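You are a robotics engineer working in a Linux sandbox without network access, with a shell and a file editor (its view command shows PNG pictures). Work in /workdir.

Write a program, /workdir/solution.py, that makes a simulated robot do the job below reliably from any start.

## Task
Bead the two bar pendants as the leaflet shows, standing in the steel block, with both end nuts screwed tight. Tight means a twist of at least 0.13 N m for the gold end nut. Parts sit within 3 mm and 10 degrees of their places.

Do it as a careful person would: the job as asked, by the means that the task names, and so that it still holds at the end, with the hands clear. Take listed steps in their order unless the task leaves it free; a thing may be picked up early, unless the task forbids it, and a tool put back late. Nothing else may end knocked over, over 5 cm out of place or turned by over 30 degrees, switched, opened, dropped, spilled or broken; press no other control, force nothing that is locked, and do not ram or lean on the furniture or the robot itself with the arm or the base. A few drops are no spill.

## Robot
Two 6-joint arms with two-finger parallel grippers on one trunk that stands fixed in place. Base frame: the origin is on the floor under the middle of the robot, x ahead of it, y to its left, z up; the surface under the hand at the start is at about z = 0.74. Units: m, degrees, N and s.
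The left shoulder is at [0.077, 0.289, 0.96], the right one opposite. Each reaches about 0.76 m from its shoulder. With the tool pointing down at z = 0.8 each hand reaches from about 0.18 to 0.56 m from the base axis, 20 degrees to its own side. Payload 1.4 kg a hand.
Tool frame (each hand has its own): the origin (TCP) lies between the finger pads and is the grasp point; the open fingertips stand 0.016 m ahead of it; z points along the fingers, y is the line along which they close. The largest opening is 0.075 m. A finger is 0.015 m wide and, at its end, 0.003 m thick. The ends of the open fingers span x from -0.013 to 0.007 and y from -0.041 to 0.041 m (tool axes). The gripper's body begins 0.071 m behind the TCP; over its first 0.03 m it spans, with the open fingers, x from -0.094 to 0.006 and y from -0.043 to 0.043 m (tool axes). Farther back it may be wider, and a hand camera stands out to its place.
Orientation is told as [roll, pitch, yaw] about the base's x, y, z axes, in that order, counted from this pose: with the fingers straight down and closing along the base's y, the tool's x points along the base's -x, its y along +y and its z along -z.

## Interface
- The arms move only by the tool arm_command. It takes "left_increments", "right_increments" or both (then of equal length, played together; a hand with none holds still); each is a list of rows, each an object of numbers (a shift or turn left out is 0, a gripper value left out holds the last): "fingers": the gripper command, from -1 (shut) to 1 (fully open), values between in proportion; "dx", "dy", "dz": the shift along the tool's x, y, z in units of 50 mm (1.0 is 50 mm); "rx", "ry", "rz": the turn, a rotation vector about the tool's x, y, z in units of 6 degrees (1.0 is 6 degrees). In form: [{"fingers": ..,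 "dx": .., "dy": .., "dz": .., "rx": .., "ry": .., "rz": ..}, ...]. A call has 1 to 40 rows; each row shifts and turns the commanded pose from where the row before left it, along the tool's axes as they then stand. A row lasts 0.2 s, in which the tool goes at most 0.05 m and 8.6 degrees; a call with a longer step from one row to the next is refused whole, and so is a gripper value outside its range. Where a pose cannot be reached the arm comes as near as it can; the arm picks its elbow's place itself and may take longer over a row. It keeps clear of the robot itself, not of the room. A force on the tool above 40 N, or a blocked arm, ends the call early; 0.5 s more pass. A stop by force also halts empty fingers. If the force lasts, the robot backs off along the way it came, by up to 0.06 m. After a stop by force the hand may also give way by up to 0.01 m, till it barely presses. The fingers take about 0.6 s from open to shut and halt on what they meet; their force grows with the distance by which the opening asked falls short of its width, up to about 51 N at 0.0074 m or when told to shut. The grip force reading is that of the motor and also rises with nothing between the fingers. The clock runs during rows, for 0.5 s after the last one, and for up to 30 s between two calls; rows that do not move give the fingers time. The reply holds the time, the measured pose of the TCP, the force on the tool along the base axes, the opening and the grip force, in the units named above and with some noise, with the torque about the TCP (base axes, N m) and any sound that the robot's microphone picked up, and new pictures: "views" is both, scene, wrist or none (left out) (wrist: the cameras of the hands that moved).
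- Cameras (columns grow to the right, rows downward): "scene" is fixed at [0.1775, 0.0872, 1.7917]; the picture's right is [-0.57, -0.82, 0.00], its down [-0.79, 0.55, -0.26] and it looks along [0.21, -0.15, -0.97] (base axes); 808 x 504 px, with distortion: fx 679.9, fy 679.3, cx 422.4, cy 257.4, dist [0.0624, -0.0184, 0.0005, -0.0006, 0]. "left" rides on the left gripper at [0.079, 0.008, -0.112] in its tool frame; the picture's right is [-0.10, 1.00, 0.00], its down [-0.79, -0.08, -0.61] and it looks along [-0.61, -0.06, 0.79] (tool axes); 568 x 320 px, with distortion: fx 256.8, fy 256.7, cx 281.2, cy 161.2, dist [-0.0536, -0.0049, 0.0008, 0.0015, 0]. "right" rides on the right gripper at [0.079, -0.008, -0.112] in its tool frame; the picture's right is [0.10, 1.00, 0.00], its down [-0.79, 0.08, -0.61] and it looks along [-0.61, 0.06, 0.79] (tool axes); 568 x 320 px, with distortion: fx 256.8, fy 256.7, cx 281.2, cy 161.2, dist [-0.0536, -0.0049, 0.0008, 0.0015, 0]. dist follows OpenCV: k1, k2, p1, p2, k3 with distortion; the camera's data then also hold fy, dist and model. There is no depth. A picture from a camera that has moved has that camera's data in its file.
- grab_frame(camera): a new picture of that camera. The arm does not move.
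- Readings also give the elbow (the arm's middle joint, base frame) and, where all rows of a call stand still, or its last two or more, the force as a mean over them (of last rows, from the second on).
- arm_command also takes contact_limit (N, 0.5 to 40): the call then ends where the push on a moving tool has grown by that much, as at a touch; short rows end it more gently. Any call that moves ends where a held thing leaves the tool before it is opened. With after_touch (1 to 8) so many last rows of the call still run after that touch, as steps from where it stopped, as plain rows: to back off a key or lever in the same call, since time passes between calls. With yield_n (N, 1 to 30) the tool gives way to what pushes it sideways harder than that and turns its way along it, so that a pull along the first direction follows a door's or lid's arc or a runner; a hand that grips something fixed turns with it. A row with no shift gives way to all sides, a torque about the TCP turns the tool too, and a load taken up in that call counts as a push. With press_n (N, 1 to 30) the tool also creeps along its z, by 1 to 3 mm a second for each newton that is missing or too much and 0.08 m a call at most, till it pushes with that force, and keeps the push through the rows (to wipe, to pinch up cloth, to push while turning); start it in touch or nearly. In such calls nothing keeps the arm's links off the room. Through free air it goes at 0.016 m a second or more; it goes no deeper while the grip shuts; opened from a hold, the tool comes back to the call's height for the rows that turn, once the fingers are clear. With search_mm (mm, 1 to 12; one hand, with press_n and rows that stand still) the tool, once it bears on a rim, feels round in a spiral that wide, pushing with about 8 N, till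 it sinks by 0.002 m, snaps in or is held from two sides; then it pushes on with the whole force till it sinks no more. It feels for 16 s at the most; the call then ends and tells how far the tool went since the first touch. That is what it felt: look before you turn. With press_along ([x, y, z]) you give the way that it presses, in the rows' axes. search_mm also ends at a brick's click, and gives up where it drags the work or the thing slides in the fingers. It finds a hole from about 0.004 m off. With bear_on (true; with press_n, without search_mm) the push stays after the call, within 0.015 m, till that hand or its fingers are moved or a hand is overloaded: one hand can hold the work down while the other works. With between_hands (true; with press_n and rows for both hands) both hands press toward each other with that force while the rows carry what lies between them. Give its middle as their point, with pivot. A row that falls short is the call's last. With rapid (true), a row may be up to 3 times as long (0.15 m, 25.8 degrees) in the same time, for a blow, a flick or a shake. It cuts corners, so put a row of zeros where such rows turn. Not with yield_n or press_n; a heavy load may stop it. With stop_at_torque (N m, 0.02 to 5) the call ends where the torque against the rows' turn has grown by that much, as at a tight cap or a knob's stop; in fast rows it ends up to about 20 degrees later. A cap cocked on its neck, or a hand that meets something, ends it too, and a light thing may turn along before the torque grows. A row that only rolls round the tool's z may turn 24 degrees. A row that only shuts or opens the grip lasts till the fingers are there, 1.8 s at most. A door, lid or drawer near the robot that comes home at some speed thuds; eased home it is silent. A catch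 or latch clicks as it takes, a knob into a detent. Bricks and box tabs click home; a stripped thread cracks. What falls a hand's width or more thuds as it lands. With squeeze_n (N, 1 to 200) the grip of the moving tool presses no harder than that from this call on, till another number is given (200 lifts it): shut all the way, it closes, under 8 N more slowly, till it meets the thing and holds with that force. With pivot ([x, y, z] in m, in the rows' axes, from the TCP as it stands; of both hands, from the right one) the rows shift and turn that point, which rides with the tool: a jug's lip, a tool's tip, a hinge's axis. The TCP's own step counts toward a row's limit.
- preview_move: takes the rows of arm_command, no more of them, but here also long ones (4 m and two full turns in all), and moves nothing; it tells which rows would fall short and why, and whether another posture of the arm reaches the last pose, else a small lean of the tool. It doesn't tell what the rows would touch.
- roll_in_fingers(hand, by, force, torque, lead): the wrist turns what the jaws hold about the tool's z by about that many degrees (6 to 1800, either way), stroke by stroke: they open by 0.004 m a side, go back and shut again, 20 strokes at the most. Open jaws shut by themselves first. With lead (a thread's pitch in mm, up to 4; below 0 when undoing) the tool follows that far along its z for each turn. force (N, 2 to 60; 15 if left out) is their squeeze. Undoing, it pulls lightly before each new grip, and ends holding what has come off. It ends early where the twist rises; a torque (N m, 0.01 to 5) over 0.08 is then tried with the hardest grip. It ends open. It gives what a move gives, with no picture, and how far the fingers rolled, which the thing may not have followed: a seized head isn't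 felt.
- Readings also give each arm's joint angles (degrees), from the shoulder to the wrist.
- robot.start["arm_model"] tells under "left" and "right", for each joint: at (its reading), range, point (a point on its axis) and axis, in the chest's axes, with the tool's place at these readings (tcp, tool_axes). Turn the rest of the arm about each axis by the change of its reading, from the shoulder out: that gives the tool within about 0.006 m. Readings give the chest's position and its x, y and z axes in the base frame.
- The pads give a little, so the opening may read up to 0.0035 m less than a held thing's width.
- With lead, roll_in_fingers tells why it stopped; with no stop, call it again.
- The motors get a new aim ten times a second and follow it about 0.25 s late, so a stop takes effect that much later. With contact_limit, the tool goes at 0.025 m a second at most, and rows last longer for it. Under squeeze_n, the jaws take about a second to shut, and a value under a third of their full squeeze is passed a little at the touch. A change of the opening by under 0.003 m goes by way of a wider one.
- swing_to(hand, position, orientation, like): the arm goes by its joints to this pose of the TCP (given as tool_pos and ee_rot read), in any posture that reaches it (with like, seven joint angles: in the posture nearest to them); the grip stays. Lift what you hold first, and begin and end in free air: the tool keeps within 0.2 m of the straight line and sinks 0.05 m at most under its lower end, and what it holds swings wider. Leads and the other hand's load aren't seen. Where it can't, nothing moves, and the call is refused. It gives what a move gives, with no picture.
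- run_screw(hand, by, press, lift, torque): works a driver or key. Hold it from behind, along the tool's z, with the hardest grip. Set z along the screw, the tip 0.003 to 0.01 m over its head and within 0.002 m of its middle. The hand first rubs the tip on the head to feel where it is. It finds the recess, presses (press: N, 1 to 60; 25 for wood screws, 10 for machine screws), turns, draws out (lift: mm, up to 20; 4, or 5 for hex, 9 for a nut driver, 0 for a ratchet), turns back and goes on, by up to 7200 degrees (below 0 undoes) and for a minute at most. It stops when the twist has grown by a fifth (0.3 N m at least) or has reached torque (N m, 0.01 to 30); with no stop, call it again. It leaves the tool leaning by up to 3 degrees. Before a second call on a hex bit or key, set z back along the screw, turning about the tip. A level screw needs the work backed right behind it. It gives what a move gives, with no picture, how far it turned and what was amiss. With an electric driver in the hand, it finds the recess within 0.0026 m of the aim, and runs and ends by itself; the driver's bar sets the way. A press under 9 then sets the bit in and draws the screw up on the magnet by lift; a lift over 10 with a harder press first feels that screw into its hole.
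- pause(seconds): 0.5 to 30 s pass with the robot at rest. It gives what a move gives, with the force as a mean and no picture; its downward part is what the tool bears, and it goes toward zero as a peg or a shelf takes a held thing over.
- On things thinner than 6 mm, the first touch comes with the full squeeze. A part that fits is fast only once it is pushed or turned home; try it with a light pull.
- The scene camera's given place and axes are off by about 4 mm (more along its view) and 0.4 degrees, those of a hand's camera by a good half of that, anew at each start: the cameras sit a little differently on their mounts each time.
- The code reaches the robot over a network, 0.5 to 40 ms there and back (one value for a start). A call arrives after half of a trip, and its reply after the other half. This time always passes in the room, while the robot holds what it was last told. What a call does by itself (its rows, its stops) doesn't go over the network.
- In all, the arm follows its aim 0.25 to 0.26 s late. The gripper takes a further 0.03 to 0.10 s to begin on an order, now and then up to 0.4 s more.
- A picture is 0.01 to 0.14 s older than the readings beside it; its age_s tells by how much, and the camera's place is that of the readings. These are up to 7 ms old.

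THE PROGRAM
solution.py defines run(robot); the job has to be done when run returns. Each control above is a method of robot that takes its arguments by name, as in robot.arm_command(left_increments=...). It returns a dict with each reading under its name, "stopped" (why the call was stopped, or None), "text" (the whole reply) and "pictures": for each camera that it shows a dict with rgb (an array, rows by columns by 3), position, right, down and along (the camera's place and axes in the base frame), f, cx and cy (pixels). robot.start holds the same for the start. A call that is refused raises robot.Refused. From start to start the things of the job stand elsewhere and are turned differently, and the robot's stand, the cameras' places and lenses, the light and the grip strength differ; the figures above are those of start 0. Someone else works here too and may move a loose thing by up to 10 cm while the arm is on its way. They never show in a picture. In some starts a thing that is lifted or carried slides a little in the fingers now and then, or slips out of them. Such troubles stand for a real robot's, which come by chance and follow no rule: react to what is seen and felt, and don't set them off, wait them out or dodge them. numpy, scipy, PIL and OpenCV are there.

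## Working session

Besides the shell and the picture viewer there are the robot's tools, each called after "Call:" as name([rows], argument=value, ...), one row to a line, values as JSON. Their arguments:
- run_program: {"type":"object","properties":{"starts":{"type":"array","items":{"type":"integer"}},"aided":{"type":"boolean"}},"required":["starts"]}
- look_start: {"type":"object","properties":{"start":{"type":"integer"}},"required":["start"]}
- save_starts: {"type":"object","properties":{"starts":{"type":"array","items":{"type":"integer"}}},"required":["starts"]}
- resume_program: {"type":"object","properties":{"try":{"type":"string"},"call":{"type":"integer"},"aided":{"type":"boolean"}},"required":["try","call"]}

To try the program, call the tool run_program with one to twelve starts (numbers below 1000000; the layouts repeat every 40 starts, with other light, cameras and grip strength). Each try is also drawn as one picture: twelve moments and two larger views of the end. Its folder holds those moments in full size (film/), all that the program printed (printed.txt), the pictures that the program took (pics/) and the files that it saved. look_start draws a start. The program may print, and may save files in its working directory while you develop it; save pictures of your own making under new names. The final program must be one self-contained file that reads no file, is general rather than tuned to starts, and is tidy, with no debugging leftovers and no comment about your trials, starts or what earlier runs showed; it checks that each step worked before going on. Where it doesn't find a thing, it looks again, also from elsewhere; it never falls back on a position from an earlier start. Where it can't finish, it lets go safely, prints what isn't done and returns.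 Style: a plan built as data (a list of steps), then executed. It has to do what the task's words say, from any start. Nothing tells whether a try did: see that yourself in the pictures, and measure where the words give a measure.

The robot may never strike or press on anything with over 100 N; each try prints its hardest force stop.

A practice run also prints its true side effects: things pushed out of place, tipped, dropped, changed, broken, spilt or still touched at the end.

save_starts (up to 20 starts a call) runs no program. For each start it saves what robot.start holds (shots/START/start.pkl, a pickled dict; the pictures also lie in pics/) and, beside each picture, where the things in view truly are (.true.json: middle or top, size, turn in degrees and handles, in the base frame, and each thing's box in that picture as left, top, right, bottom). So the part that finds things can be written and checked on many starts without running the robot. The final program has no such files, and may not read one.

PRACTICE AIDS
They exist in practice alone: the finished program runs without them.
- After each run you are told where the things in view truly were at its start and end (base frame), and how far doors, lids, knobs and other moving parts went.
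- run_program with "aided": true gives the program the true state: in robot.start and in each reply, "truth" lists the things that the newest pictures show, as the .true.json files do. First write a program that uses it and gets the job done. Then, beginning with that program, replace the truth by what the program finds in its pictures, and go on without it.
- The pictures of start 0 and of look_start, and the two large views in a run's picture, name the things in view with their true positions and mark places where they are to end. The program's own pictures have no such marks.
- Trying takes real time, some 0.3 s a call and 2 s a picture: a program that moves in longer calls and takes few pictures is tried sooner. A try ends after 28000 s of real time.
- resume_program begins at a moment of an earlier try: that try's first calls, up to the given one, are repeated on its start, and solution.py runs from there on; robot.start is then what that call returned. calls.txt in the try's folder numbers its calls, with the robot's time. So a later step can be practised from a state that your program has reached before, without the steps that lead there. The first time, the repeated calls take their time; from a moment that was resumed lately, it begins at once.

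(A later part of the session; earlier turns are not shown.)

Call:
run_program(starts=[2], aided=true)

```text
start 2: the program ran to its end; ended at 93 s after 44 calls; force stops 0; side effects: bar is still touched; picture: runs/007_start2/film.png
truly, at the start (base frame, m): gold pendant bar middle [0.425, -0.17, 0.79], turned -90.0 degrees; red bead middle [0.222, 0.21, 0.746], turned 48.0 degrees; white bead middle [0.465, 0.211, 0.756], turned 78.0 degrees; black bead middle [0.48, 0.259, 0.756], turned -34.0 degrees; white bead middle [0.535, -0.05, 0.746], turned 58.0 degrees; gold pendant bar middle [0.425, -0.23, 0.79], turned -90.0 degrees; green bead middle [0.41, 0.3, 0.756], turned 91.0 degrees; blue bead middle [0.224, 0.008, 0.746], turned 118.0 degrees; yellow bead middle [0.22, 0.109, 0.746], turned -153.0 degrees; blue bead middle [0.506, 0.09, 0.746], turned 83.0 degrees; gold end nut middle [0.377, -0.091, 0.758], turned -172.0 degrees; gold end nut middle [0.387, -0.307, 0.758], turned 113.0 degrees; purple bead middle [0.32, 0.222, 0.756], turned -90.0 degrees; pink bead middle [0.375, 0.27, 0.756], turned -90.0 degrees; steel beading block middle [0.385, 0.0, 0.763], turned -90.0 degrees; grey beading board middle [0.375, 0.0, 0.752], turned -90.0 degrees
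truly, at the end (base frame, m): gold pendant bar middle [0.362, -0.046, 0.937], turned -112.0 degrees; red bead middle [0.222, 0.21, 0.746], turned 48.0 degrees; white bead middle [0.465, 0.211, 0.756], turned 78.0 degrees; black bead middle [0.48, 0.259, 0.756], turned -34.0 degrees; white bead middle [0.535, -0.05, 0.746], turned 58.0 degrees; gold pendant bar middle [0.425, -0.23, 0.79], turned -90.0 degrees; green bead middle [0.41, 0.3, 0.756], turned 91.0 degrees; blue bead middle [0.224, 0.008, 0.746], turned 118.0 degrees; yellow bead middle [0.22, 0.109, 0.746], turned -153.0 degrees; blue bead middle [0.506, 0.09, 0.746], turned 83.0 degrees; gold end nut middle [0.377, -0.091, 0.758], turned -172.0 degrees; gold end nut middle [0.387, -0.307, 0.758], turned 113.0 degrees; steel beading block middle [0.385, 0.0, 0.763], turned -90.0 degrees; grey beading board middle [0.375, 0.0, 0.752], turned -90.0 degrees; purple bead middle [0.32, 0.222, 0.756], turned -90.0 degrees; pink bead middle [0.375, 0.27, 0.756], turned -90.0 degrees
.04] op 29.8
   miss [ 0.17  0.13 -1.39] 25  r True 301/308 pos [384.44 -35.01 848.56] jump [-0.03  0.01  0.07] [-0.    0.    0.02] op 29.8
   miss [-0.12  0.2  -0.06] 26  r True 299/306 pos [385.67 -34.69 850.61] jump [ 0.41 -0.04  0.42] [ 0.05 -0.05 -0.04] op 29.8
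   miss [1.37 0.48 0.07] 27  r True 302/306 pos [385.74 -34.47 850.65] jump [-0.17  0.14  0.04] [0.   0.02 0.03] op 29.8
   miss [-0.73  0.78 -0.35] 28  r True 298/309 pos [385.19 -35.06 850.52] jump [-0.12  0.04 -0.19] [-0.03  0.03  0.02] op 29.8
   miss [ 1.73 -0.55  1.3 ] 29  r True 297/303 pos [387.27 -34.57 851.44] jump [-0.4   0.44 -0.05] [-0.    0.03  0.07] op 29.8
   miss [0.4  1.96 0.27] 30  r True 295/300 pos [385.63 -32.47 851.63] jump [ 0.45 -0.45 -0.01] [-0.03 -0.02 -0.08] op 29.8
[0.35 0.53 0.5  0.29 0.44 0.35] [-0.33 -0.75 -0.62 -0.33 -0.47 -0.34] [-0.16 -0.04 -0.03 -0.03 -0.09 -0.04] [384.93  -0.16  -0.6 ]
32 over r True 407/418 pos [ 422.75 -169.88  804.11] jump [ 0.47  1.67 -0.42] [ 0.24  0.06 -0.04] op 29.8
33 at r True 388/410 pos [ 421.64 -171.49  783.07] jump [-0.75  0.07  0.09] [0.01 0.07 0.07] op 29.8
34 shut pos [ 422.53 -171.39  783.08] F [-0.2, 0.5, 4.4] M [0.0, 0.07, 0.01] op 12.9 30.4 
34  r True 396/414 pos [ 422.81 -171.69  783.07] jump [ 0.28 -0.3  -0.  ] [-0.02 -0.03 -0.06] op 12.9
35 lift pos [ 422.41 -170.79  783.13] F [-2.1, 0.7, 5.4] M [-0.09, -0.07, 0.02] op 12.9 31.2 
36 lift pos [ 422.   -171.04  785.43] F [-0.9, 0.0, -1.3] M [-0.03, -0.04, 0.0] op 12.9 30.2 
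37 lift pos [ 421.74 -171.25  793.7 ] F [-0.2, 0.8, -1.6] M [0.02, -0.01, -0.01] op 12.9 30.7 
38 lift pos [ 421.08 -171.48  808.24] F [-0.4, 0.3, -1.3] M [0.01, -0.03, 0.01] op 12.9 30.8 
39 up r True 296/316 pos [ 423.   -172.71  880.39] jump [0.89 0.36 0.81] [ 0.17 -0.14 -0.08] op 12.9
[{'name': 'gold pendant bar', 'centre': [0.426, -0.172, 0.888], 'size': [0.014, 0.014, 0.076], 'yaw': -90.0, 'tilt': 1, 'foot_top_z': [0.85, 0.925]}, {'name': 'gold pendant bar', 'centre': [0.425, -0.23, 0.79], 'size': [0.014, 0.014, 0.076], 'yaw': -90.0, 'tilt': 0, 'foot_top_z': [0.752, 0.828]}]
40 show r True 287/297 pos [359.14 -40.27 929.16] jump [-0.59 -0.93 -0.47] [-0.23  0.12  0.01] op 12.9
41 side l True 107/118 pos [373.02   5.79 894.45] jump [-0.58  2.85 -0.4 ] [0.01 0.78 0.1 ] op 74.5
42 side l True 102/110 pos [345.88 -26.44 867.45] jump [ 1.29  0.76 -1.14] [0.14 0.   0.16] op 74.5
43 side l True 206/211 pos [327.06 -16.95 862.35] jump [ 0.   -1.92 -1.31] [-0.03  0.05 -0.15] op 74.6
calls 44 pictures 31
```

```bash
cd /workdir; cat $(ls -d runs/*/ | tail -1)printed.txt | cut -c1-250
```

```text
5 cal True l True 265/283 pos [286.08 123.27 932.89] jump [2.62 2.36 4.75] [-0.19  0.64  1.44] op 40.0
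6 cal True l True 199/200 pos [314.89   0.05 901.24] jump [0.5  0.29 2.02] [-0.2  -0.3  -0.35] op 19.8
7 cal True l True 327/354 pos [345.18  49.21 879.41] jump [ 0.47 -1.17  1.17] [-0.   -0.07 -0.35] op 29.9
9 cal True r True 360/363 pos [ 284.15 -119.32  934.6 ] jump [0.31 1.95 7.14] [ 2.35 -0.94 -0.58] op 40.0
10 cal True r True 361/376 pos [314.73  -2.69 897.9 ] jump [ 1.36 -1.21 -1.22] [-0.41  0.17  0.19] op 19.9
11 cal True r True 219/229 pos [344.58 -50.34 878.94] jump [ 0.33 -0.28  1.21] [ 0.26 -0.53  0.23] op 29.8
14  r True 293/304 pos [386.08 -34.36 851.08] jump [ 0.55 -0.65 -0.25] [ 0.05 -0.   -0.12] op 29.8
   miss [ 1.2   0.37 -0.  ] 15  r True 293/301 pos [386.03 -34.19 851.17] jump [-0.42  0.7  -0.11] [0.03 0.04 0.09] op 29.8
   miss [ 1.02 -1.65 -1.77] 16  r True 300/309 pos [386.4  -37.4  849.51] jump [0.18 0.33 0.56] [ 0.06 -0.06  0.06] op 29.8
   miss [ 1.31 -0.27  0.49] 17  r True 295/305 pos [389.07 -33.36 849.45] jump [0.15 0.02 0.37] [ 0.01  0.01 -0.02] op 29.8
   miss [-0.24 -0.77 -1.49] 18  r True 305/314 pos [382.   -37.35 848.02] jump [-0.23 -0.34 -0.57] [-0.07  0.09 -0.01] op 29.8
   miss [ 0.03 -0.76 -1.39] 19  r True 302/313 pos [380.61 -36.01 846.25] jump [0.23 0.18 0.14] [ 0.05 -0.02 -0.05] op 29.8
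   miss [-1.26 -1.9  -1.49] 20  r True 303/313 pos [382.44 -37.75 848.35] jump [0.17 0.23 0.48] [ 0.02 -0.04  0.05] op 29.8
   miss [0.24 0.35 1.72] 21  r True 294/300 pos [386.06 -32.71 851.2 ] jump [-0.01 -0.15 -0.27] [-0.02  0.05 -0.01] op 29.8
   miss [-0.37  0.8   0.22] 22  r True 298/303 pos [387.27 -35.8  850.72] jump [-0.09 -0.27 -0.2 ] [-0.06  0.04 -0.01] op 29.8
   miss [ 0.69 -0.62  0.11] 23  r True 301/309 pos [386.28 -35.54 849.34] jump [-0.05  0.01 -0.25] [-0.02  0.03 -0.  ] op 29.8
   miss [ 0.83 -0.16 -1.41] 24  r True 301/308 pos [385.14 -35.21 848.92] jump [-0.04  0.27  0.18] [ 0.03 -0.01  0.04] op 29.8
   miss [ 0.17  0.13 -1.39] 25  r True 301/308 pos [384.44 -35.01 848.56] jump [-0.03  0.01  0.07] [-0.    0.    0.02] op 29.8
   miss [-0.12  0.2  -0.06] 26  r True 299/306 pos [385.67 -34.69 850.61] jump [ 0.41 -0.04  0.42] [ 0.05 -0.05 -0.04] op 29.8
   miss [1.37 0.48 0.07] 27  r True 302/306 pos [385.74 -34.47 850.65] jump [-0.17  0.14  0.04] [0.   0.02 0.03] op 29.8
   miss [-0.73  0.78 -0.35] 28  r True 298/309 pos [385.19 -35.06 850.52] jump [-0.12  0.04 -0.19] [-0.03  0.03  0.02] op 29.8
   miss [ 1.73 -0.55  1.3 ] 29  r True 297/303 pos [387.27 -34.57 851.44] jump [-0.4   0.44 -0.05] [-0.    0.03  0.07] op 29.8
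   miss [0.4  1.96 0.27] 30  r True 295/300 pos [385.63 -32.47 851.63] jump [ 0.45 -0.45 -0.01] [-0.03 -0.02 -0.08] op 29.8
[0.35 0.53 0.5  0.29 0.44 0.35] [-0.33 -0.75 -0.62 -0.33 -0.47 -0.34] [-0.16 -0.04 -0.03 -0.03 -0.09 -0.04] [384.93  -0.16  -0.6 ]
32 over r True 407/418 pos [ 422.75 -169.88  804.11] jump [ 0.47  1.67 -0.42] [ 0.24  0.06 -0.04] op 29.8
33 at r True 388/410 pos [ 421.64 -171.49  783.07] jump [-0.75  0.07  0.09] [0.01 0.07 0.07] op 29.8
34 shut pos [ 422.53 -171.39  783.08] F [-0.2, 0.5, 4.4] M [0.0, 0.07, 0.01] op 12.9 30.4 
34  r True 396/414 pos [ 422.81 -171.69  783.07] jump [ 0.28 -0.3  -0.  ] [-0.02 -0.03 -0.06] op 12.9
35 lift pos [ 422.41 -170.79  783.13] F [-2.1, 0.7, 5.4] M [-0.09, -0.07, 0.02] op 12.9 31.2 
36 lift pos [ 422.   -171.04  785.43] F [-0.9, 0.0, -1.3] M [-0.03, -0.04, 0.0] op 12.9 30.2 
37 lift pos [ 421.74 -171.25  793.7 ] F [-0.2, 0.8, -1.6] M [0.02, -0.01, -0.01] op 12.9 30.7 
38 lift pos [ 421.08 -171.48  808.24] F [-0.4, 0.3, -1.3] M [0.01, -0.03, 0.01] op 12.9 30.8 
39 up r True 296/316 pos [ 423.   -172.71  880.39] jump [0.89 0.36 0.81] [ 0.17 -0.14 -0.08] op 12.9
[{'name': 'gold pendant bar', 'centre': [0.426, -0.172, 0.888], 'size': [0.014, 0.014, 0.076], 'yaw': -90.0, 'tilt': 1, 'foot_top_z': [0.85, 0.925]}, {'name': 'gold pendant bar', 'centre': [0.425, -0.23, 0.79], 'size': [0.014, 0.014, 0.076], 'yaw': -
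40 show r True 287/297 pos [359.14 -40.27 929.16] jump [-0.59 -0.93 -0.47] [-0.23  0.12  0.01] op 12.9
41 side l True 107/118 pos [373.02   5.79 894.45] jump [-0.58  2.85 -0.4 ] [0.01 0.78 0.1 ] op 74.5
42 side l True 102/110 pos [345.88 -26.44 867.45] jump [ 1.29  0.76 -1.14] [0.14 0.   0.16] op 74.5
43 side l True 206/211 pos [327.06 -16.95 862.35] jump [ 0.   -1.92 -1.31] [-0.03  0.05 -0.15] op 74.6
calls 44 pictures 31
```

```bash
cd /workdir && ls -la . src dev exp runs && cat src/00_head.py src/10_geometry.py
```

```text
.:
total 80
drwxr-xr-x 10 agent agent  4096 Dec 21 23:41 .
drwxr-xr-x 22 root  root   4096 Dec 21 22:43 ..
drwxr-xr-x  2 agent agent  4096 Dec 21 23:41 dev
drwxr-xr-x  2 agent agent  4096 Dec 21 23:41 exp
drwxr-xr-x  2 agent agent  4096 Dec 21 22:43 pics
drwxr-xr-x  9 agent agent  4096 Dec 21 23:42 runs
drwxr-xr-x 42 agent agent  4096 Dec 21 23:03 shots
-rw-r--r--  1 agent agent 36414 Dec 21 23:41 solution.py
drwxr-xr-x  2 agent agent  4096 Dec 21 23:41 src
drwxr-xr-x  3 agent agent  4096 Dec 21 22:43 start0
drwxr-xr-x  2 agent agent  4096 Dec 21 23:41 tmp

dev:
total 20
drwxr-xr-x  2 agent agent 4096 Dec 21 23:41 .
drwxr-xr-x 10 agent agent 4096 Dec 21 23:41 ..
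-rw-r--r--  1 agent agent  525 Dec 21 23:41 build.py
-rw-r--r--  1 agent agent  962 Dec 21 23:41 lib.py
-rw-r--r--  1 agent agent 2059 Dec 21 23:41 tail.py

exp:
total 44
drwxr-xr-x  2 agent agent 4096 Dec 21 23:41 .
drwxr-xr-x 10 agent agent 4096 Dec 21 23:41 ..
-rw-r--r--  1 agent agent 2094 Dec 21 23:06 base.py
-rw-r--r--  1 agent agent 1382 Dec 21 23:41 common.py
-rw-r--r--  1 agent agent 1510 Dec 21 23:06 e1.py
-rw-r--r--  1 agent agent 1379 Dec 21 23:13 e2.py
-rw-r--r--  1 agent agent 1212 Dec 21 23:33 e3.py
-rw-r--r--  1 agent agent 1309 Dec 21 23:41 e4.py
-rw-r--r--  1 agent agent 1369 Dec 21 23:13 kin.py
-rw-r--r--  1 agent agent 7652 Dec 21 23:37 vis.py

runs:
total 36
drwxr-xr-x  9 agent agent 4096 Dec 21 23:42 .
drwxr-xr-x 10 agent agent 4096 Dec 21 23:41 ..
drwxr-xr-x  3 agent agent 4096 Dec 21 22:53 002_start1
drwxr-xr-x  4 agent agent 4096 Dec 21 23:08 004_start0
drwxr-xr-x  4 agent agent 4096 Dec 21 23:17 005_start0
drwxr-xr-x  4 agent agent 4096 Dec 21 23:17 005_start2
drwxr-xr-x  4 agent agent 4096 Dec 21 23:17 005_start5
drwxr-xr-x  4 agent agent 4096 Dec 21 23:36 006_start0
drwxr-xr-x  4 agent agent 4096 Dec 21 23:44 007_start2

src:
total 52
drwxr-xr-x  2 agent agent  4096 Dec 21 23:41 .
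drwxr-xr-x 10 agent agent  4096 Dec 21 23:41 ..
-rw-r--r--  1 agent agent   295 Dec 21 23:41 00_head.py
-rw-r--r--  1 agent agent  4246 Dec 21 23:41 10_geometry.py
-rw-r--r--  1 agent agent  8287 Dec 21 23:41 20_camera.py
-rw-r--r--  1 agent agent  7036 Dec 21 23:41 30_fixtures.py
-rw-r--r--  1 agent agent 11766 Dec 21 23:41 40_arm.py
"""Bead two bar pendants, standing in the steel block, and screw their end nuts tight."""
import copy

import cv2
import numpy as np
from scipy.spatial.transform import Rotation

UP = np.array([0.0, 0.0, 1.0])
HANDS = ("left", "right")


class Trouble(Exception):
    """A step did not work."""
# ---------------------------------------------------------------- geometry

DOWN = np.diag([-1.0, 1.0, -1.0])


def rot_x(a):
    c, s = np.cos(a), np.sin(a)
    return np.array([[1, 0, 0], [0, c, -s], [0, s, c]])


def rot_y(a):
    c, s = np.cos(a), np.sin(a)
    return np.array([[c, 0, s], [0, 1, 0], [-s, 0, c]])


def rot_z(a):
    c, s = np.cos(a), np.sin(a)
    return np.array([[c, -s, 0], [s, c, 0], [0, 0, 1]])


def rot(vector):
    return cv2.Rodrigues(np.array(vector, float))[0]


def rot_vector(matrix):
    return Rotation.from_matrix(matrix).as_rotvec()


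def norm(v):
    return np.linalg.norm(v, axis=-1)


def unit(v):
    return np.asarray(v) / np.maximum(norm(v), 1e-12)[..., None]


def flat(v):
    return np.asarray(v) * [1, 1, 0]


def angle_between(a, b):
    return np.degrees(np.arccos(np.clip(unit(a) @ unit(b), -1, 1)))


def turn_between(a, b):
    """The least rotation that takes direction a to direction b."""
    return rot(unit(np.cross(a, b)) * np.radians(angle_between(a, b)))


def attitude(yaw, lean):
    """Tool axes with the camera facing along yaw and the fingers leaning that way (degrees)."""
    return rot_z(np.radians(yaw)) @ rot_y(-np.radians(lean)) @ DOWN


def between(a, b, t):
    """The pose a fraction t of the way from pose a to pose b."""
    return a[0] + t * (b[0] - a[0]), rot(t * rot_vector(b[1] @ a[1].T)) @ a[1]


# ---------------------------------------------------------------- kinematics

BASE = {"left": np.array([0.06, 0.3, 0.96]), "right": np.array([0.06, -0.3, 0.96])}
SHOULDER = np.array([0.02, 0, 0])
UPPER_ARM = np.array([0, 0, 0.264])
FOREARM = np.array([0.245, 0, 0.06])
WRIST = np.array([0, 0, -0.074])
WRIST_TO_TCP = np.array([0.044, 0, 0.1663])
JOINT_SIGNS = {"left": np.array([-1, 1, 1, 1, 1, 1]), "right": np.array([1, 1, 1, 1, -1, -1])}
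JOINT_ZEROS = np.array([0, 0, 90, 90, 90, 0])
JOINT_LOW = np.radians([-140, -88, -70, -178, -88, -118])
JOINT_HIGH = np.radians([140, 118, 85, -2, 88, 118])


def chain(hand, q):
    """Places of shoulder, elbow, forearm's end, wrist and TCP; the wrist's and the tool's axes."""
    turn = rot_z(q[0])
    shoulder = BASE[hand] + turn @ SHOULDER
    elbow = shoulder + turn @ rot_y(q[1]) @ UPPER_ARM
    fore = elbow + turn @ rot_y(q[1] + q[2]) @ FOREARM
    wrist_axes = turn @ rot_y(q[1] + q[2] + q[3])
    wrist = fore + wrist_axes @ WRIST
    axes = wrist_axes @ rot_x(q[4]) @ rot_z(q[5]) @ DOWN
    return np.array([shoulder, elbow, fore, wrist, wrist + axes @ WRIST_TO_TCP]), wrist_axes, axes


def forward(hand, q):
    points, _, axes = chain(hand, q)
    return points[4], axes


def inverse(hand, pose):
    """Joint angles for a pose; out of reach, the elbow comes out straight, beyond its limit."""
    wrist = pose[0] - pose[1] @ WRIST_TO_TCP - BASE[hand]
    turn = np.arctan2(wrist[1], wrist[0])
    m = rot_z(-turn) @ pose[1] @ DOWN
    pitch = np.arctan2(m[0, 2], m[2, 2])
    end = rot_z(-turn) @ wrist - rot_y(pitch) @ WRIST - SHOULDER
    a, b = norm(UPPER_ARM), norm(FOREARM)
    bend = np.arccos(np.clip((end @ end - a * a - b * b) / (2 * a * b), -1, 1))
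    lift = np.arctan2(end[0], end[2]) - np.arctan2(b * np.sin(bend), a + b * np.cos(bend))
    elbow = bend - np.arctan2(FOREARM[0], FOREARM[2])
    return np.array([turn, lift, elbow, pitch - lift - elbow,
                     np.arcsin(np.clip(-m[1, 2], -1, 1)), np.arctan2(m[1, 0], m[1, 1])])


def jacobian(hand, q):
    """Shift and turn of the tool for each joint."""
    points, wrist_axes, axes = chain(hand, q)
    side = wrist_axes[:, 1]
    spins = np.array([UP, side, side, side, wrist_axes[:, 0], -axes[:, 2]])
    pivots = np.array([BASE[hand], *points[:4], points[3]])
    return np.vstack([np.cross(spins, points[4] - pivots).T, spins.T])


def gravity_load(hand, q):
    """Rough torque of the arm's own weight on joints 2 to 5 (N m)."""
    points, wrist_axes, axes = chain(hand, q)
    centres = np.vstack([(points[:3] + points[1:4]) / 2, points[3] + 0.07 * axes[:, 2]])
    weights = np.array([12.0, 10.0, 8.0, 8.0])
    levers = [weights[i:] @ (centres[i:] - points[i]) for i in range(4)]
    spins = [wrist_axes[:, 1]] * 3 + [wrist_axes[:, 0]]
    return np.array([v[0] * s[1] - v[1] * s[0] for v, s in zip(levers, spins)])
```

```bash
cd /workdir && cat src/20_camera.py src/30_fixtures.py
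```

```text
# ---------------------------------------------------------------- pictures

class View:
    """A picture with its camera's lens and pose."""

    def __init__(self, picture):
        self.rgb = picture["rgb"]
        self.light = ((self.rgb / 140.0) ** 1.3 / 1.3).astype(np.float32)
        self.p = np.array(picture["position"], float)
        u, _, v = np.linalg.svd(np.array([picture["right"], picture["down"], picture["along"]]).T)
        self.R = u @ v
        self.f = np.array([picture["f"], picture.get("fy", picture["f"])])
        self.c = np.array([picture["cx"], picture["cy"]])
        self.dist = np.array(picture.get("dist", np.zeros(5)), float)
        self.hidden = np.zeros(self.rgb.shape[:2], bool)

    def at(self, p, R):
        view = copy.copy(self)
        view.p, view.R = p, R
        return view

    def nudged(self, d):
        return self.at(self.p + d[:3], rot(d[3:6]) @ self.R)

    def pixels(self, local):
        z = np.maximum(local[..., 2], 1e-3)
        x, y = np.clip(local[..., 0] / z, -1.7, 1.7), np.clip(local[..., 1] / z, -1.2, 1.2)
        k, r = self.dist, x * x + y * y
        g = 1 + k[0] * r + k[1] * r * r
        return np.stack([x * g + 2 * k[2] * x * y + k[3] * (r + 2 * x * x),
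                         y * g + k[2] * (r + 2 * y * y) + 2 * k[3] * x * y], -1) * self.f + self.c

    def project(self, points):
        return self.pixels((points - self.p) @ self.R)

    def depth(self, points):
        return (points - self.p) @ self.R[:, 2]

    def rays(self, uv):
        uv = np.asarray(uv, float)
        lens = np.array([[self.f[0], 0, self.c[0]], [0, self.f[1], self.c[1]], [0, 0, 1]])
        xy = cv2.undistortPoints(uv.reshape(-1, 1, 2), lens, self.dist).reshape(uv.shape)
        return unit(np.concatenate([xy, np.ones_like(xy[..., :1])], -1)) @ self.R.T

    def on_level(self, uv, z):
        rays = self.rays(uv)
        return self.p + rays * ((z - self.p[2]) / np.minimum(rays[..., 2], -1e-3))[..., None]

    def shows(self, points, margin=4):
        """Whether points lie in the picture and are not behind the hand."""
        uv = self.project(points)
        size = np.array(self.hidden.shape[::-1])
        inside = ((uv > margin) & (uv < size - 1 - margin)).all(-1) & (self.depth(points) > 0.03)
        at = np.clip(uv, 0, size - 1).round().astype(int)
        return inside & ~self.hidden[at[..., 1], at[..., 0]]


def sample(image, uv):
    """Bilinear values of an image at pixel places of any shape."""
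    places = uv.reshape(-1, 2).astype(np.float32)
    n = len(places)
    padded = np.vstack([places, np.zeros((1000 - n % 1000, 2), np.float32)])
    values = cv2.remap(image, padded.reshape(-1, 1000, 2), None, cv2.INTER_LINEAR,
                       borderMode=cv2.BORDER_REPLICATE)
    values = values.reshape(len(padded), -1)
    return values[:n].reshape(*uv.shape[:-1], values.shape[1])


def find_edges(image, uv, along, reach):
    """For each expected edge point: the edge found across it, the normal and a weight."""
    normal = along[:, ::-1] * [-1, 1]
    steps = np.arange(-reach - 1.5, reach + 1.6, 0.5)
    line = uv[:, None] + steps[:, None] * normal[:, None]
    profile = sum(sample(image, line + side * along[:, None]) for side in (-1.2, 0, 1.2)) / 3
    slope = profile[:, 4:] + profile[:, 3:-1] - profile[:, 1:-3] - profile[:, :-4]
    steps = steps[2:-2]
    strength = np.sqrt(slope.mean(2) ** 2 + 4 * slope.var(2)) / 3
    middle = strength[:, 1:-1]
    score = ((middle >= strength[:, 2:]) & (middle > strength[:, :-2])) * np.sqrt(middle)
    score = score * np.exp(-(steps[1:-1] / reach) ** 2)
    best, rows = score.argmax(1) + 1, np.arange(len(uv))
    a, b, c = (strength[rows, best + i] for i in (-1, 0, 1))
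    offset = steps[best] + np.clip(0.25 * (a - c) / np.minimum(a - 2 * b + c, -1e-6), -0.5, 0.5)
    contrast = b / (profile.mean((1, 2)) + 0.1) * (score.max(1) > 0)
    return uv + offset[:, None] * normal, normal, np.clip((contrast - 0.008) / 0.03, 0, 1)


def fit_edges(image, outline, prior, reaches, bias=0.15):
    """Fit a model's parameters, as changes from their expected values, to a picture's edges.

    outline(d) picks the edge points seen at parameters d; it returns a function that gives their
    pixels for any parameters, their directions in the picture, and the edge that each is on.
    Returns the parameters, the picture's information on them, which points fit, and their edges.
    """
    d, held = np.zeros(len(prior)), np.linalg.inv(prior)
    for reach in reaches:
        pixels, along, edge = outline(d)
        if len(edge) < 4:
            return d, np.zeros_like(prior), np.zeros(len(edge), bool), edge
        uv = pixels(d)
        found, normal, trust = find_edges(image, uv, along, reach)
        slopes = np.stack([((pixels(d + 1e-5 * e) - uv) * normal).sum(1) / 1e-5
                           for e in np.eye(len(d))], 1)
        miss = ((uv - found) * normal).sum(1) - slopes @ d
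        for narrowing in (2.5, 3.5, 5, 7):
            scale = max(0.45, reach / narrowing)
            weight = trust / (1 + ((miss + slopes @ d) / scale) ** 2) ** 2 / 0.4 ** 2
            weight /= 1 + 0.5 * bias ** 2 * np.bincount(edge, weight)[edge]
            information = slopes.T @ (weight[:, None] * slopes)
            d = -np.linalg.solve(information + held, slopes.T @ (weight * miss))
    return d, information, (abs(miss + slopes @ d) < 0.8) & (trust > 0.2), edge


# ---------------------------------------------------------------- the hand in its own camera

FINGER_OUTER = np.array([[6.6, 3.22, 13], [6.6, 4.49, 6], [6.55, 5.55, 0], [6.56, 6.96, -8],
                         [6.7, 7.67, -12], [6.8, 9.18, -16], [6.8, 14.2, -28],
                         [6.76, 20.06, -42]]) / 1000
FINGER_INNER = np.array([[-49.2, 2.22, -34], [-37, 1.46, -20], [-22.4, 0.45, -4],
                         [-15.24, 0.08, 4], [-9.8, 0.12, 10]]) / 1000
FINGER_END = np.array([[6.17, 1.0, 15.96], [6.17, 1.6, 15.96]]) / 1000
FINGER_SECTIONS = [(16, -6, 2.6), (-12, -30, 7.7), (-50, -68, 23), (-80, -90, 25)]
MAX_OPENING = 0.0755


def nominal_mount(hand):
    """The camera's pose in the tool frame."""
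    s = 1 if hand == "left" else -1
    along = unit([-0.6088, -0.0595 * s, 0.7911])
    down = unit(np.cross(along, [-0.0973 * s, 0.9952, 0]))
    return np.array([0.0796, 0.0078 * s, -0.1122]), np.array([np.cross(down, along), down, along]).T


def hand_hulls(opening):
    """Convex pieces of fingers and gripper body in the tool frame."""
    hulls = [np.array([[x, y, z] for x in (0.007, -0.094) for y in (-0.045, 0.045)
                       for z in (-0.066, -0.105)])]
    for side in (-1, 1):
        rings = [[[x / 1000, side * (opening / 2 + y / 1000), z / 1000]
                  for x in (6.7, far) for y in (0, thick)] for z, far, thick in FINGER_SECTIONS]
        hulls += [np.array(a + b) for a, b in zip(rings, rings[1:])]
    return hulls


def cover(view, hulls, grow):
    """Mask of the pixels that convex pieces cover."""
    mask = np.zeros(view.rgb.shape[:2], np.uint8)
    for hull in hulls:
        corners = cv2.convexHull((view.project(hull) * 8).round().astype(np.int32))
        cv2.fillConvexPoly(mask, corners, 1, shift=3)
    return cv2.dilate(mask, cv2.getStructuringElement(cv2.MORPH_ELLIPSE, (2 * grow + 1,) * 2)) > 0


def fit_mount(view, opening, prior, reaches):
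    """Correct a view, posed in the tool frame, by the outline of the empty fingers."""
    points, ahead, edges = [], [], []
    for side in (-1, 1):
        for line, count in ((FINGER_OUTER, 36), (FINGER_INNER, 24), (FINGER_END, 3)):
            line = (line + [0, opening / 2, 0]) * [1, side, 1]
            run = np.r_[0, np.cumsum(norm(np.diff(line, axis=0)))]
            along = np.array([np.interp(np.linspace(0, run[-1], count), run, c) for c in line.T]).T
            points.append(along)
            ahead.append(along + 1e-4 * unit(np.gradient(along, axis=0)))
            edges.append(np.full(count, len(edges)))
    points, ahead, edges = np.vstack(points), np.vstack(ahead), np.hstack(edges)

    def pixels(d):
        return view.nudged(d).project(points)

    def outline(d):
        return pixels, unit(view.nudged(d).project(ahead) - pixels(d)), edges

    return fit_edges(view.light, outline, prior, reaches)
# ---------------------------------------------------------------- board, block and stand

TABLE_Z, BOARD_Z, STAND_Z, BLOCK_Z = 0.74, 0.75, 0.7642, 0.776
BOARD_HALF = np.array([0.11, 0.31])
STAND_HALF = np.array([0.016, 0.05])
BLOCK_HALF = np.array([0.032, 0.065])
SLOT_HALF = np.array([0.0024, 0.0065])
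STAND_ON_BOARD = np.array([0.05, -0.2003, 0])
BLOCK_ON_BOARD = np.array([0.01, 0, 0])
SLOT_Y = {"left": 0.035, "right": -0.035}
CORNERS = np.array([[-1, -1], [1, -1], [1, 1], [-1, 1]])


class Box:
    """An upright box; place is (x, y, yaw)."""

    def __init__(self, place, half, foot, top):
        self.place, self.half, self.foot, self.top = np.array(place, float), half, foot, top
        self.R = rot_z(place[2])

    def point(self, local):
        return flat(self.place) + np.asarray(local) @ self.R.T

    def local(self, points):
        return (points - flat(self.place)) @ self.R

    def part(self, offset, half, foot, top):
        return Box(self.point(offset) + UP * (self.place[2] + offset[2]) - UP * offset[2],
                   half, foot, top)

    def corners(self, z):
        return self.point(np.c_[CORNERS * self.half, np.full(4, z)])

    def outside(self, points):
        """Level distance from the footprint; below zero inside it."""
        beyond = abs(self.local(points)[..., :2]) - self.half
        return norm(np.maximum(beyond, 0)) + np.minimum(beyond.max(-1), 0)

    def edges(self, eye):
        """The edges that show from a place."""
        foot, top = self.corners(self.foot), self.corners(self.top)
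        facing = [np.cross(top[(i + 1) % 4] - top[i], UP) @ (eye - top[i]) > 0 for i in range(4)]
        edges = [(top[i], top[(i + 1) % 4]) for i in range(4)]
        if self.foot < self.top:
            edges += [(foot[i], foot[(i + 1) % 4]) for i in range(4) if facing[i]]
            edges += [(foot[i], top[i]) for i in range(4) if facing[i] != facing[i - 1]]
        return edges

    def hides(self, points, eye, margin=0.002):
        start = self.local(points)
        way = self.local(eye) - start + 1e-9
        a = (np.r_[-self.half, self.foot] - margin - start) / way
        b = (np.r_[self.half, self.top] + margin - start) / way
        enter, leave = np.minimum(a, b).max(-1), np.maximum(a, b).min(-1)
        return (enter < leave) & (leave > 0)


class Fixtures:
    """The board with the bars' stand on it, and the block."""

    def __init__(self, board, block=None):
        self.board = Box(board, BOARD_HALF, TABLE_Z + 0.0003, BOARD_Z - 0.0003)
        self.stand = self.board.part(STAND_ON_BOARD, STAND_HALF, BOARD_Z + 0.0007, STAND_Z)
        if block is None:
            block = self.board.part(BLOCK_ON_BOARD, BLOCK_HALF, 0, 0).place
        self.block = Box(block, BLOCK_HALF, BOARD_Z + 0.0007, BLOCK_Z)
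        self.slots = {side: self.block.part([0, y, 0], SLOT_HALF, BLOCK_Z, BLOCK_Z)
                      for side, y in SLOT_Y.items()}

    def ground(self, points):
        """Height of the surface at these places."""
        z = np.full(np.shape(points)[:-1], TABLE_Z)
        for box, top in ((self.board, BOARD_Z), (self.stand, STAND_Z), (self.block, BLOCK_Z)):
            z = np.where(box.outside(points) < 0, top, z)
        return z

    def edge_points(self, view, empty_slots=(), gap=4):
        """Points on the edges that a view shows: places, directions, edge numbers, on-block flags."""
        boxes = [self.board, self.stand, self.block] + [self.slots[s] for s in empty_slots]
        t = np.linspace(0, 1, 100)
        points, ahead, numbers, on_block = [], [], [], []
        for k, box in enumerate(boxes):
            for i, (a, b) in enumerate(box.edges(view.p)):
                line = a + t[:, None] * (b - a)
                steps = norm(np.diff(view.project(line), axis=0)) * (view.depth(line[1:]) > 0.03)
                run = np.r_[0, np.cumsum(steps)]
                if run[-1] < 6:
                    continue
                n = max(1, int((run[-1] - 4) / gap))
                share = np.interp(2 + (np.arange(n) + 0.5) / n * (run[-1] - 4), run, t)
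                line = a + share[:, None] * (b - a)
                seen = view.shows(line)
                for other in (self.stand, self.block):
                    if other is not box and k < 3:
                        seen &= ~other.hides(line, view.p)
                points.append(line[seen])
                ahead.append(line[seen] + 1e-4 * unit(b - a))
                numbers.append(np.full(seen.sum(), 20 * k + i))
                on_block.append(np.full(seen.sum(), k >= 2))
        if not points:
            return np.zeros((0, 3)), np.zeros((0, 2)), np.zeros(0, int), np.zeros(0, bool)
        points = np.vstack(points)
        along = unit(view.project(np.vstack(ahead)) - view.project(points))
        return points, along, np.hstack(numbers), np.hstack(on_block)


def edge_field(view, blur=1.5):
    """The picture's gradient, nearly of unit length on any clear edge."""
    grey = cv2.GaussianBlur(np.log(view.rgb.astype(np.float32) + 20).mean(2), (0, 0), blur)
    field = np.dstack([cv2.Sobel(grey, cv2.CV_32F, 1, 0), cv2.Sobel(grey, cv2.CV_32F, 0, 1)]) / 8
    field *= ~view.hidden[..., None]
    field[[0, -1]] = field[:, [0, -1]] = 0
    return field / (norm(field)[..., None] + 0.006)


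def edge_support(field, uv, along):
    gradient = sample(field, uv)
    return (gradient ** 2).sum(-1) - 2 * (gradient * along).sum(-1) ** 2


def rough_turn(view, fixtures, span=32):
    """The turn of the camera that best lays the fixtures' edges on the picture's."""
    whole = copy.copy(view)
    whole.hidden = np.zeros_like(view.hidden)
    points, along, _, on_block = fixtures.edge_points(whole, gap=6)
    field, steps = edge_field(view), np.arange(-span, span + 1, 2.0) / view.f[0]
    best, turn = -np.inf, np.zeros(3)
    for roll in np.radians([-4.5, -3, -1.5, 0, 1.5, 3, 4.5]):
        turns = np.array([[a, b, roll] for a in steps for b in steps])
        uv = view.pixels((points - view.p) @ view.R @ Rotation.from_rotvec(turns).as_matrix())
        score = edge_support(field, uv, along) @ (1.0 + on_block)
        if score.max() > best:
            best, turn = score.max(), turns[score.argmax()]
    return view.R @ turn


def fit_fixtures(view, fixtures, prior, reaches, empty_slots=(), start=np.zeros(9)):
    """Fit the camera's pose (six numbers) and the block's place (three) to a picture."""
    def outline(d):
        now = Fixtures(fixtures.board.place, fixtures.block.place + start[6:] + d[6:])
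        points, along, edge, on_block = now.edge_points(view.nudged(start + d), empty_slots)
        in_block = now.block.local(points[on_block])

        def pixels(e):
            place = fixtures.block.place + start[6:] + e[6:]
            points[on_block] = flat(place) + in_block @ rot_z(place[2]).T
            return view.nudged(start + e).project(points)

        return pixels, along, edge

    d, information, fits, edge = fit_edges(view.light, outline, prior, reaches)
    return start + d, information, fits, edge
```

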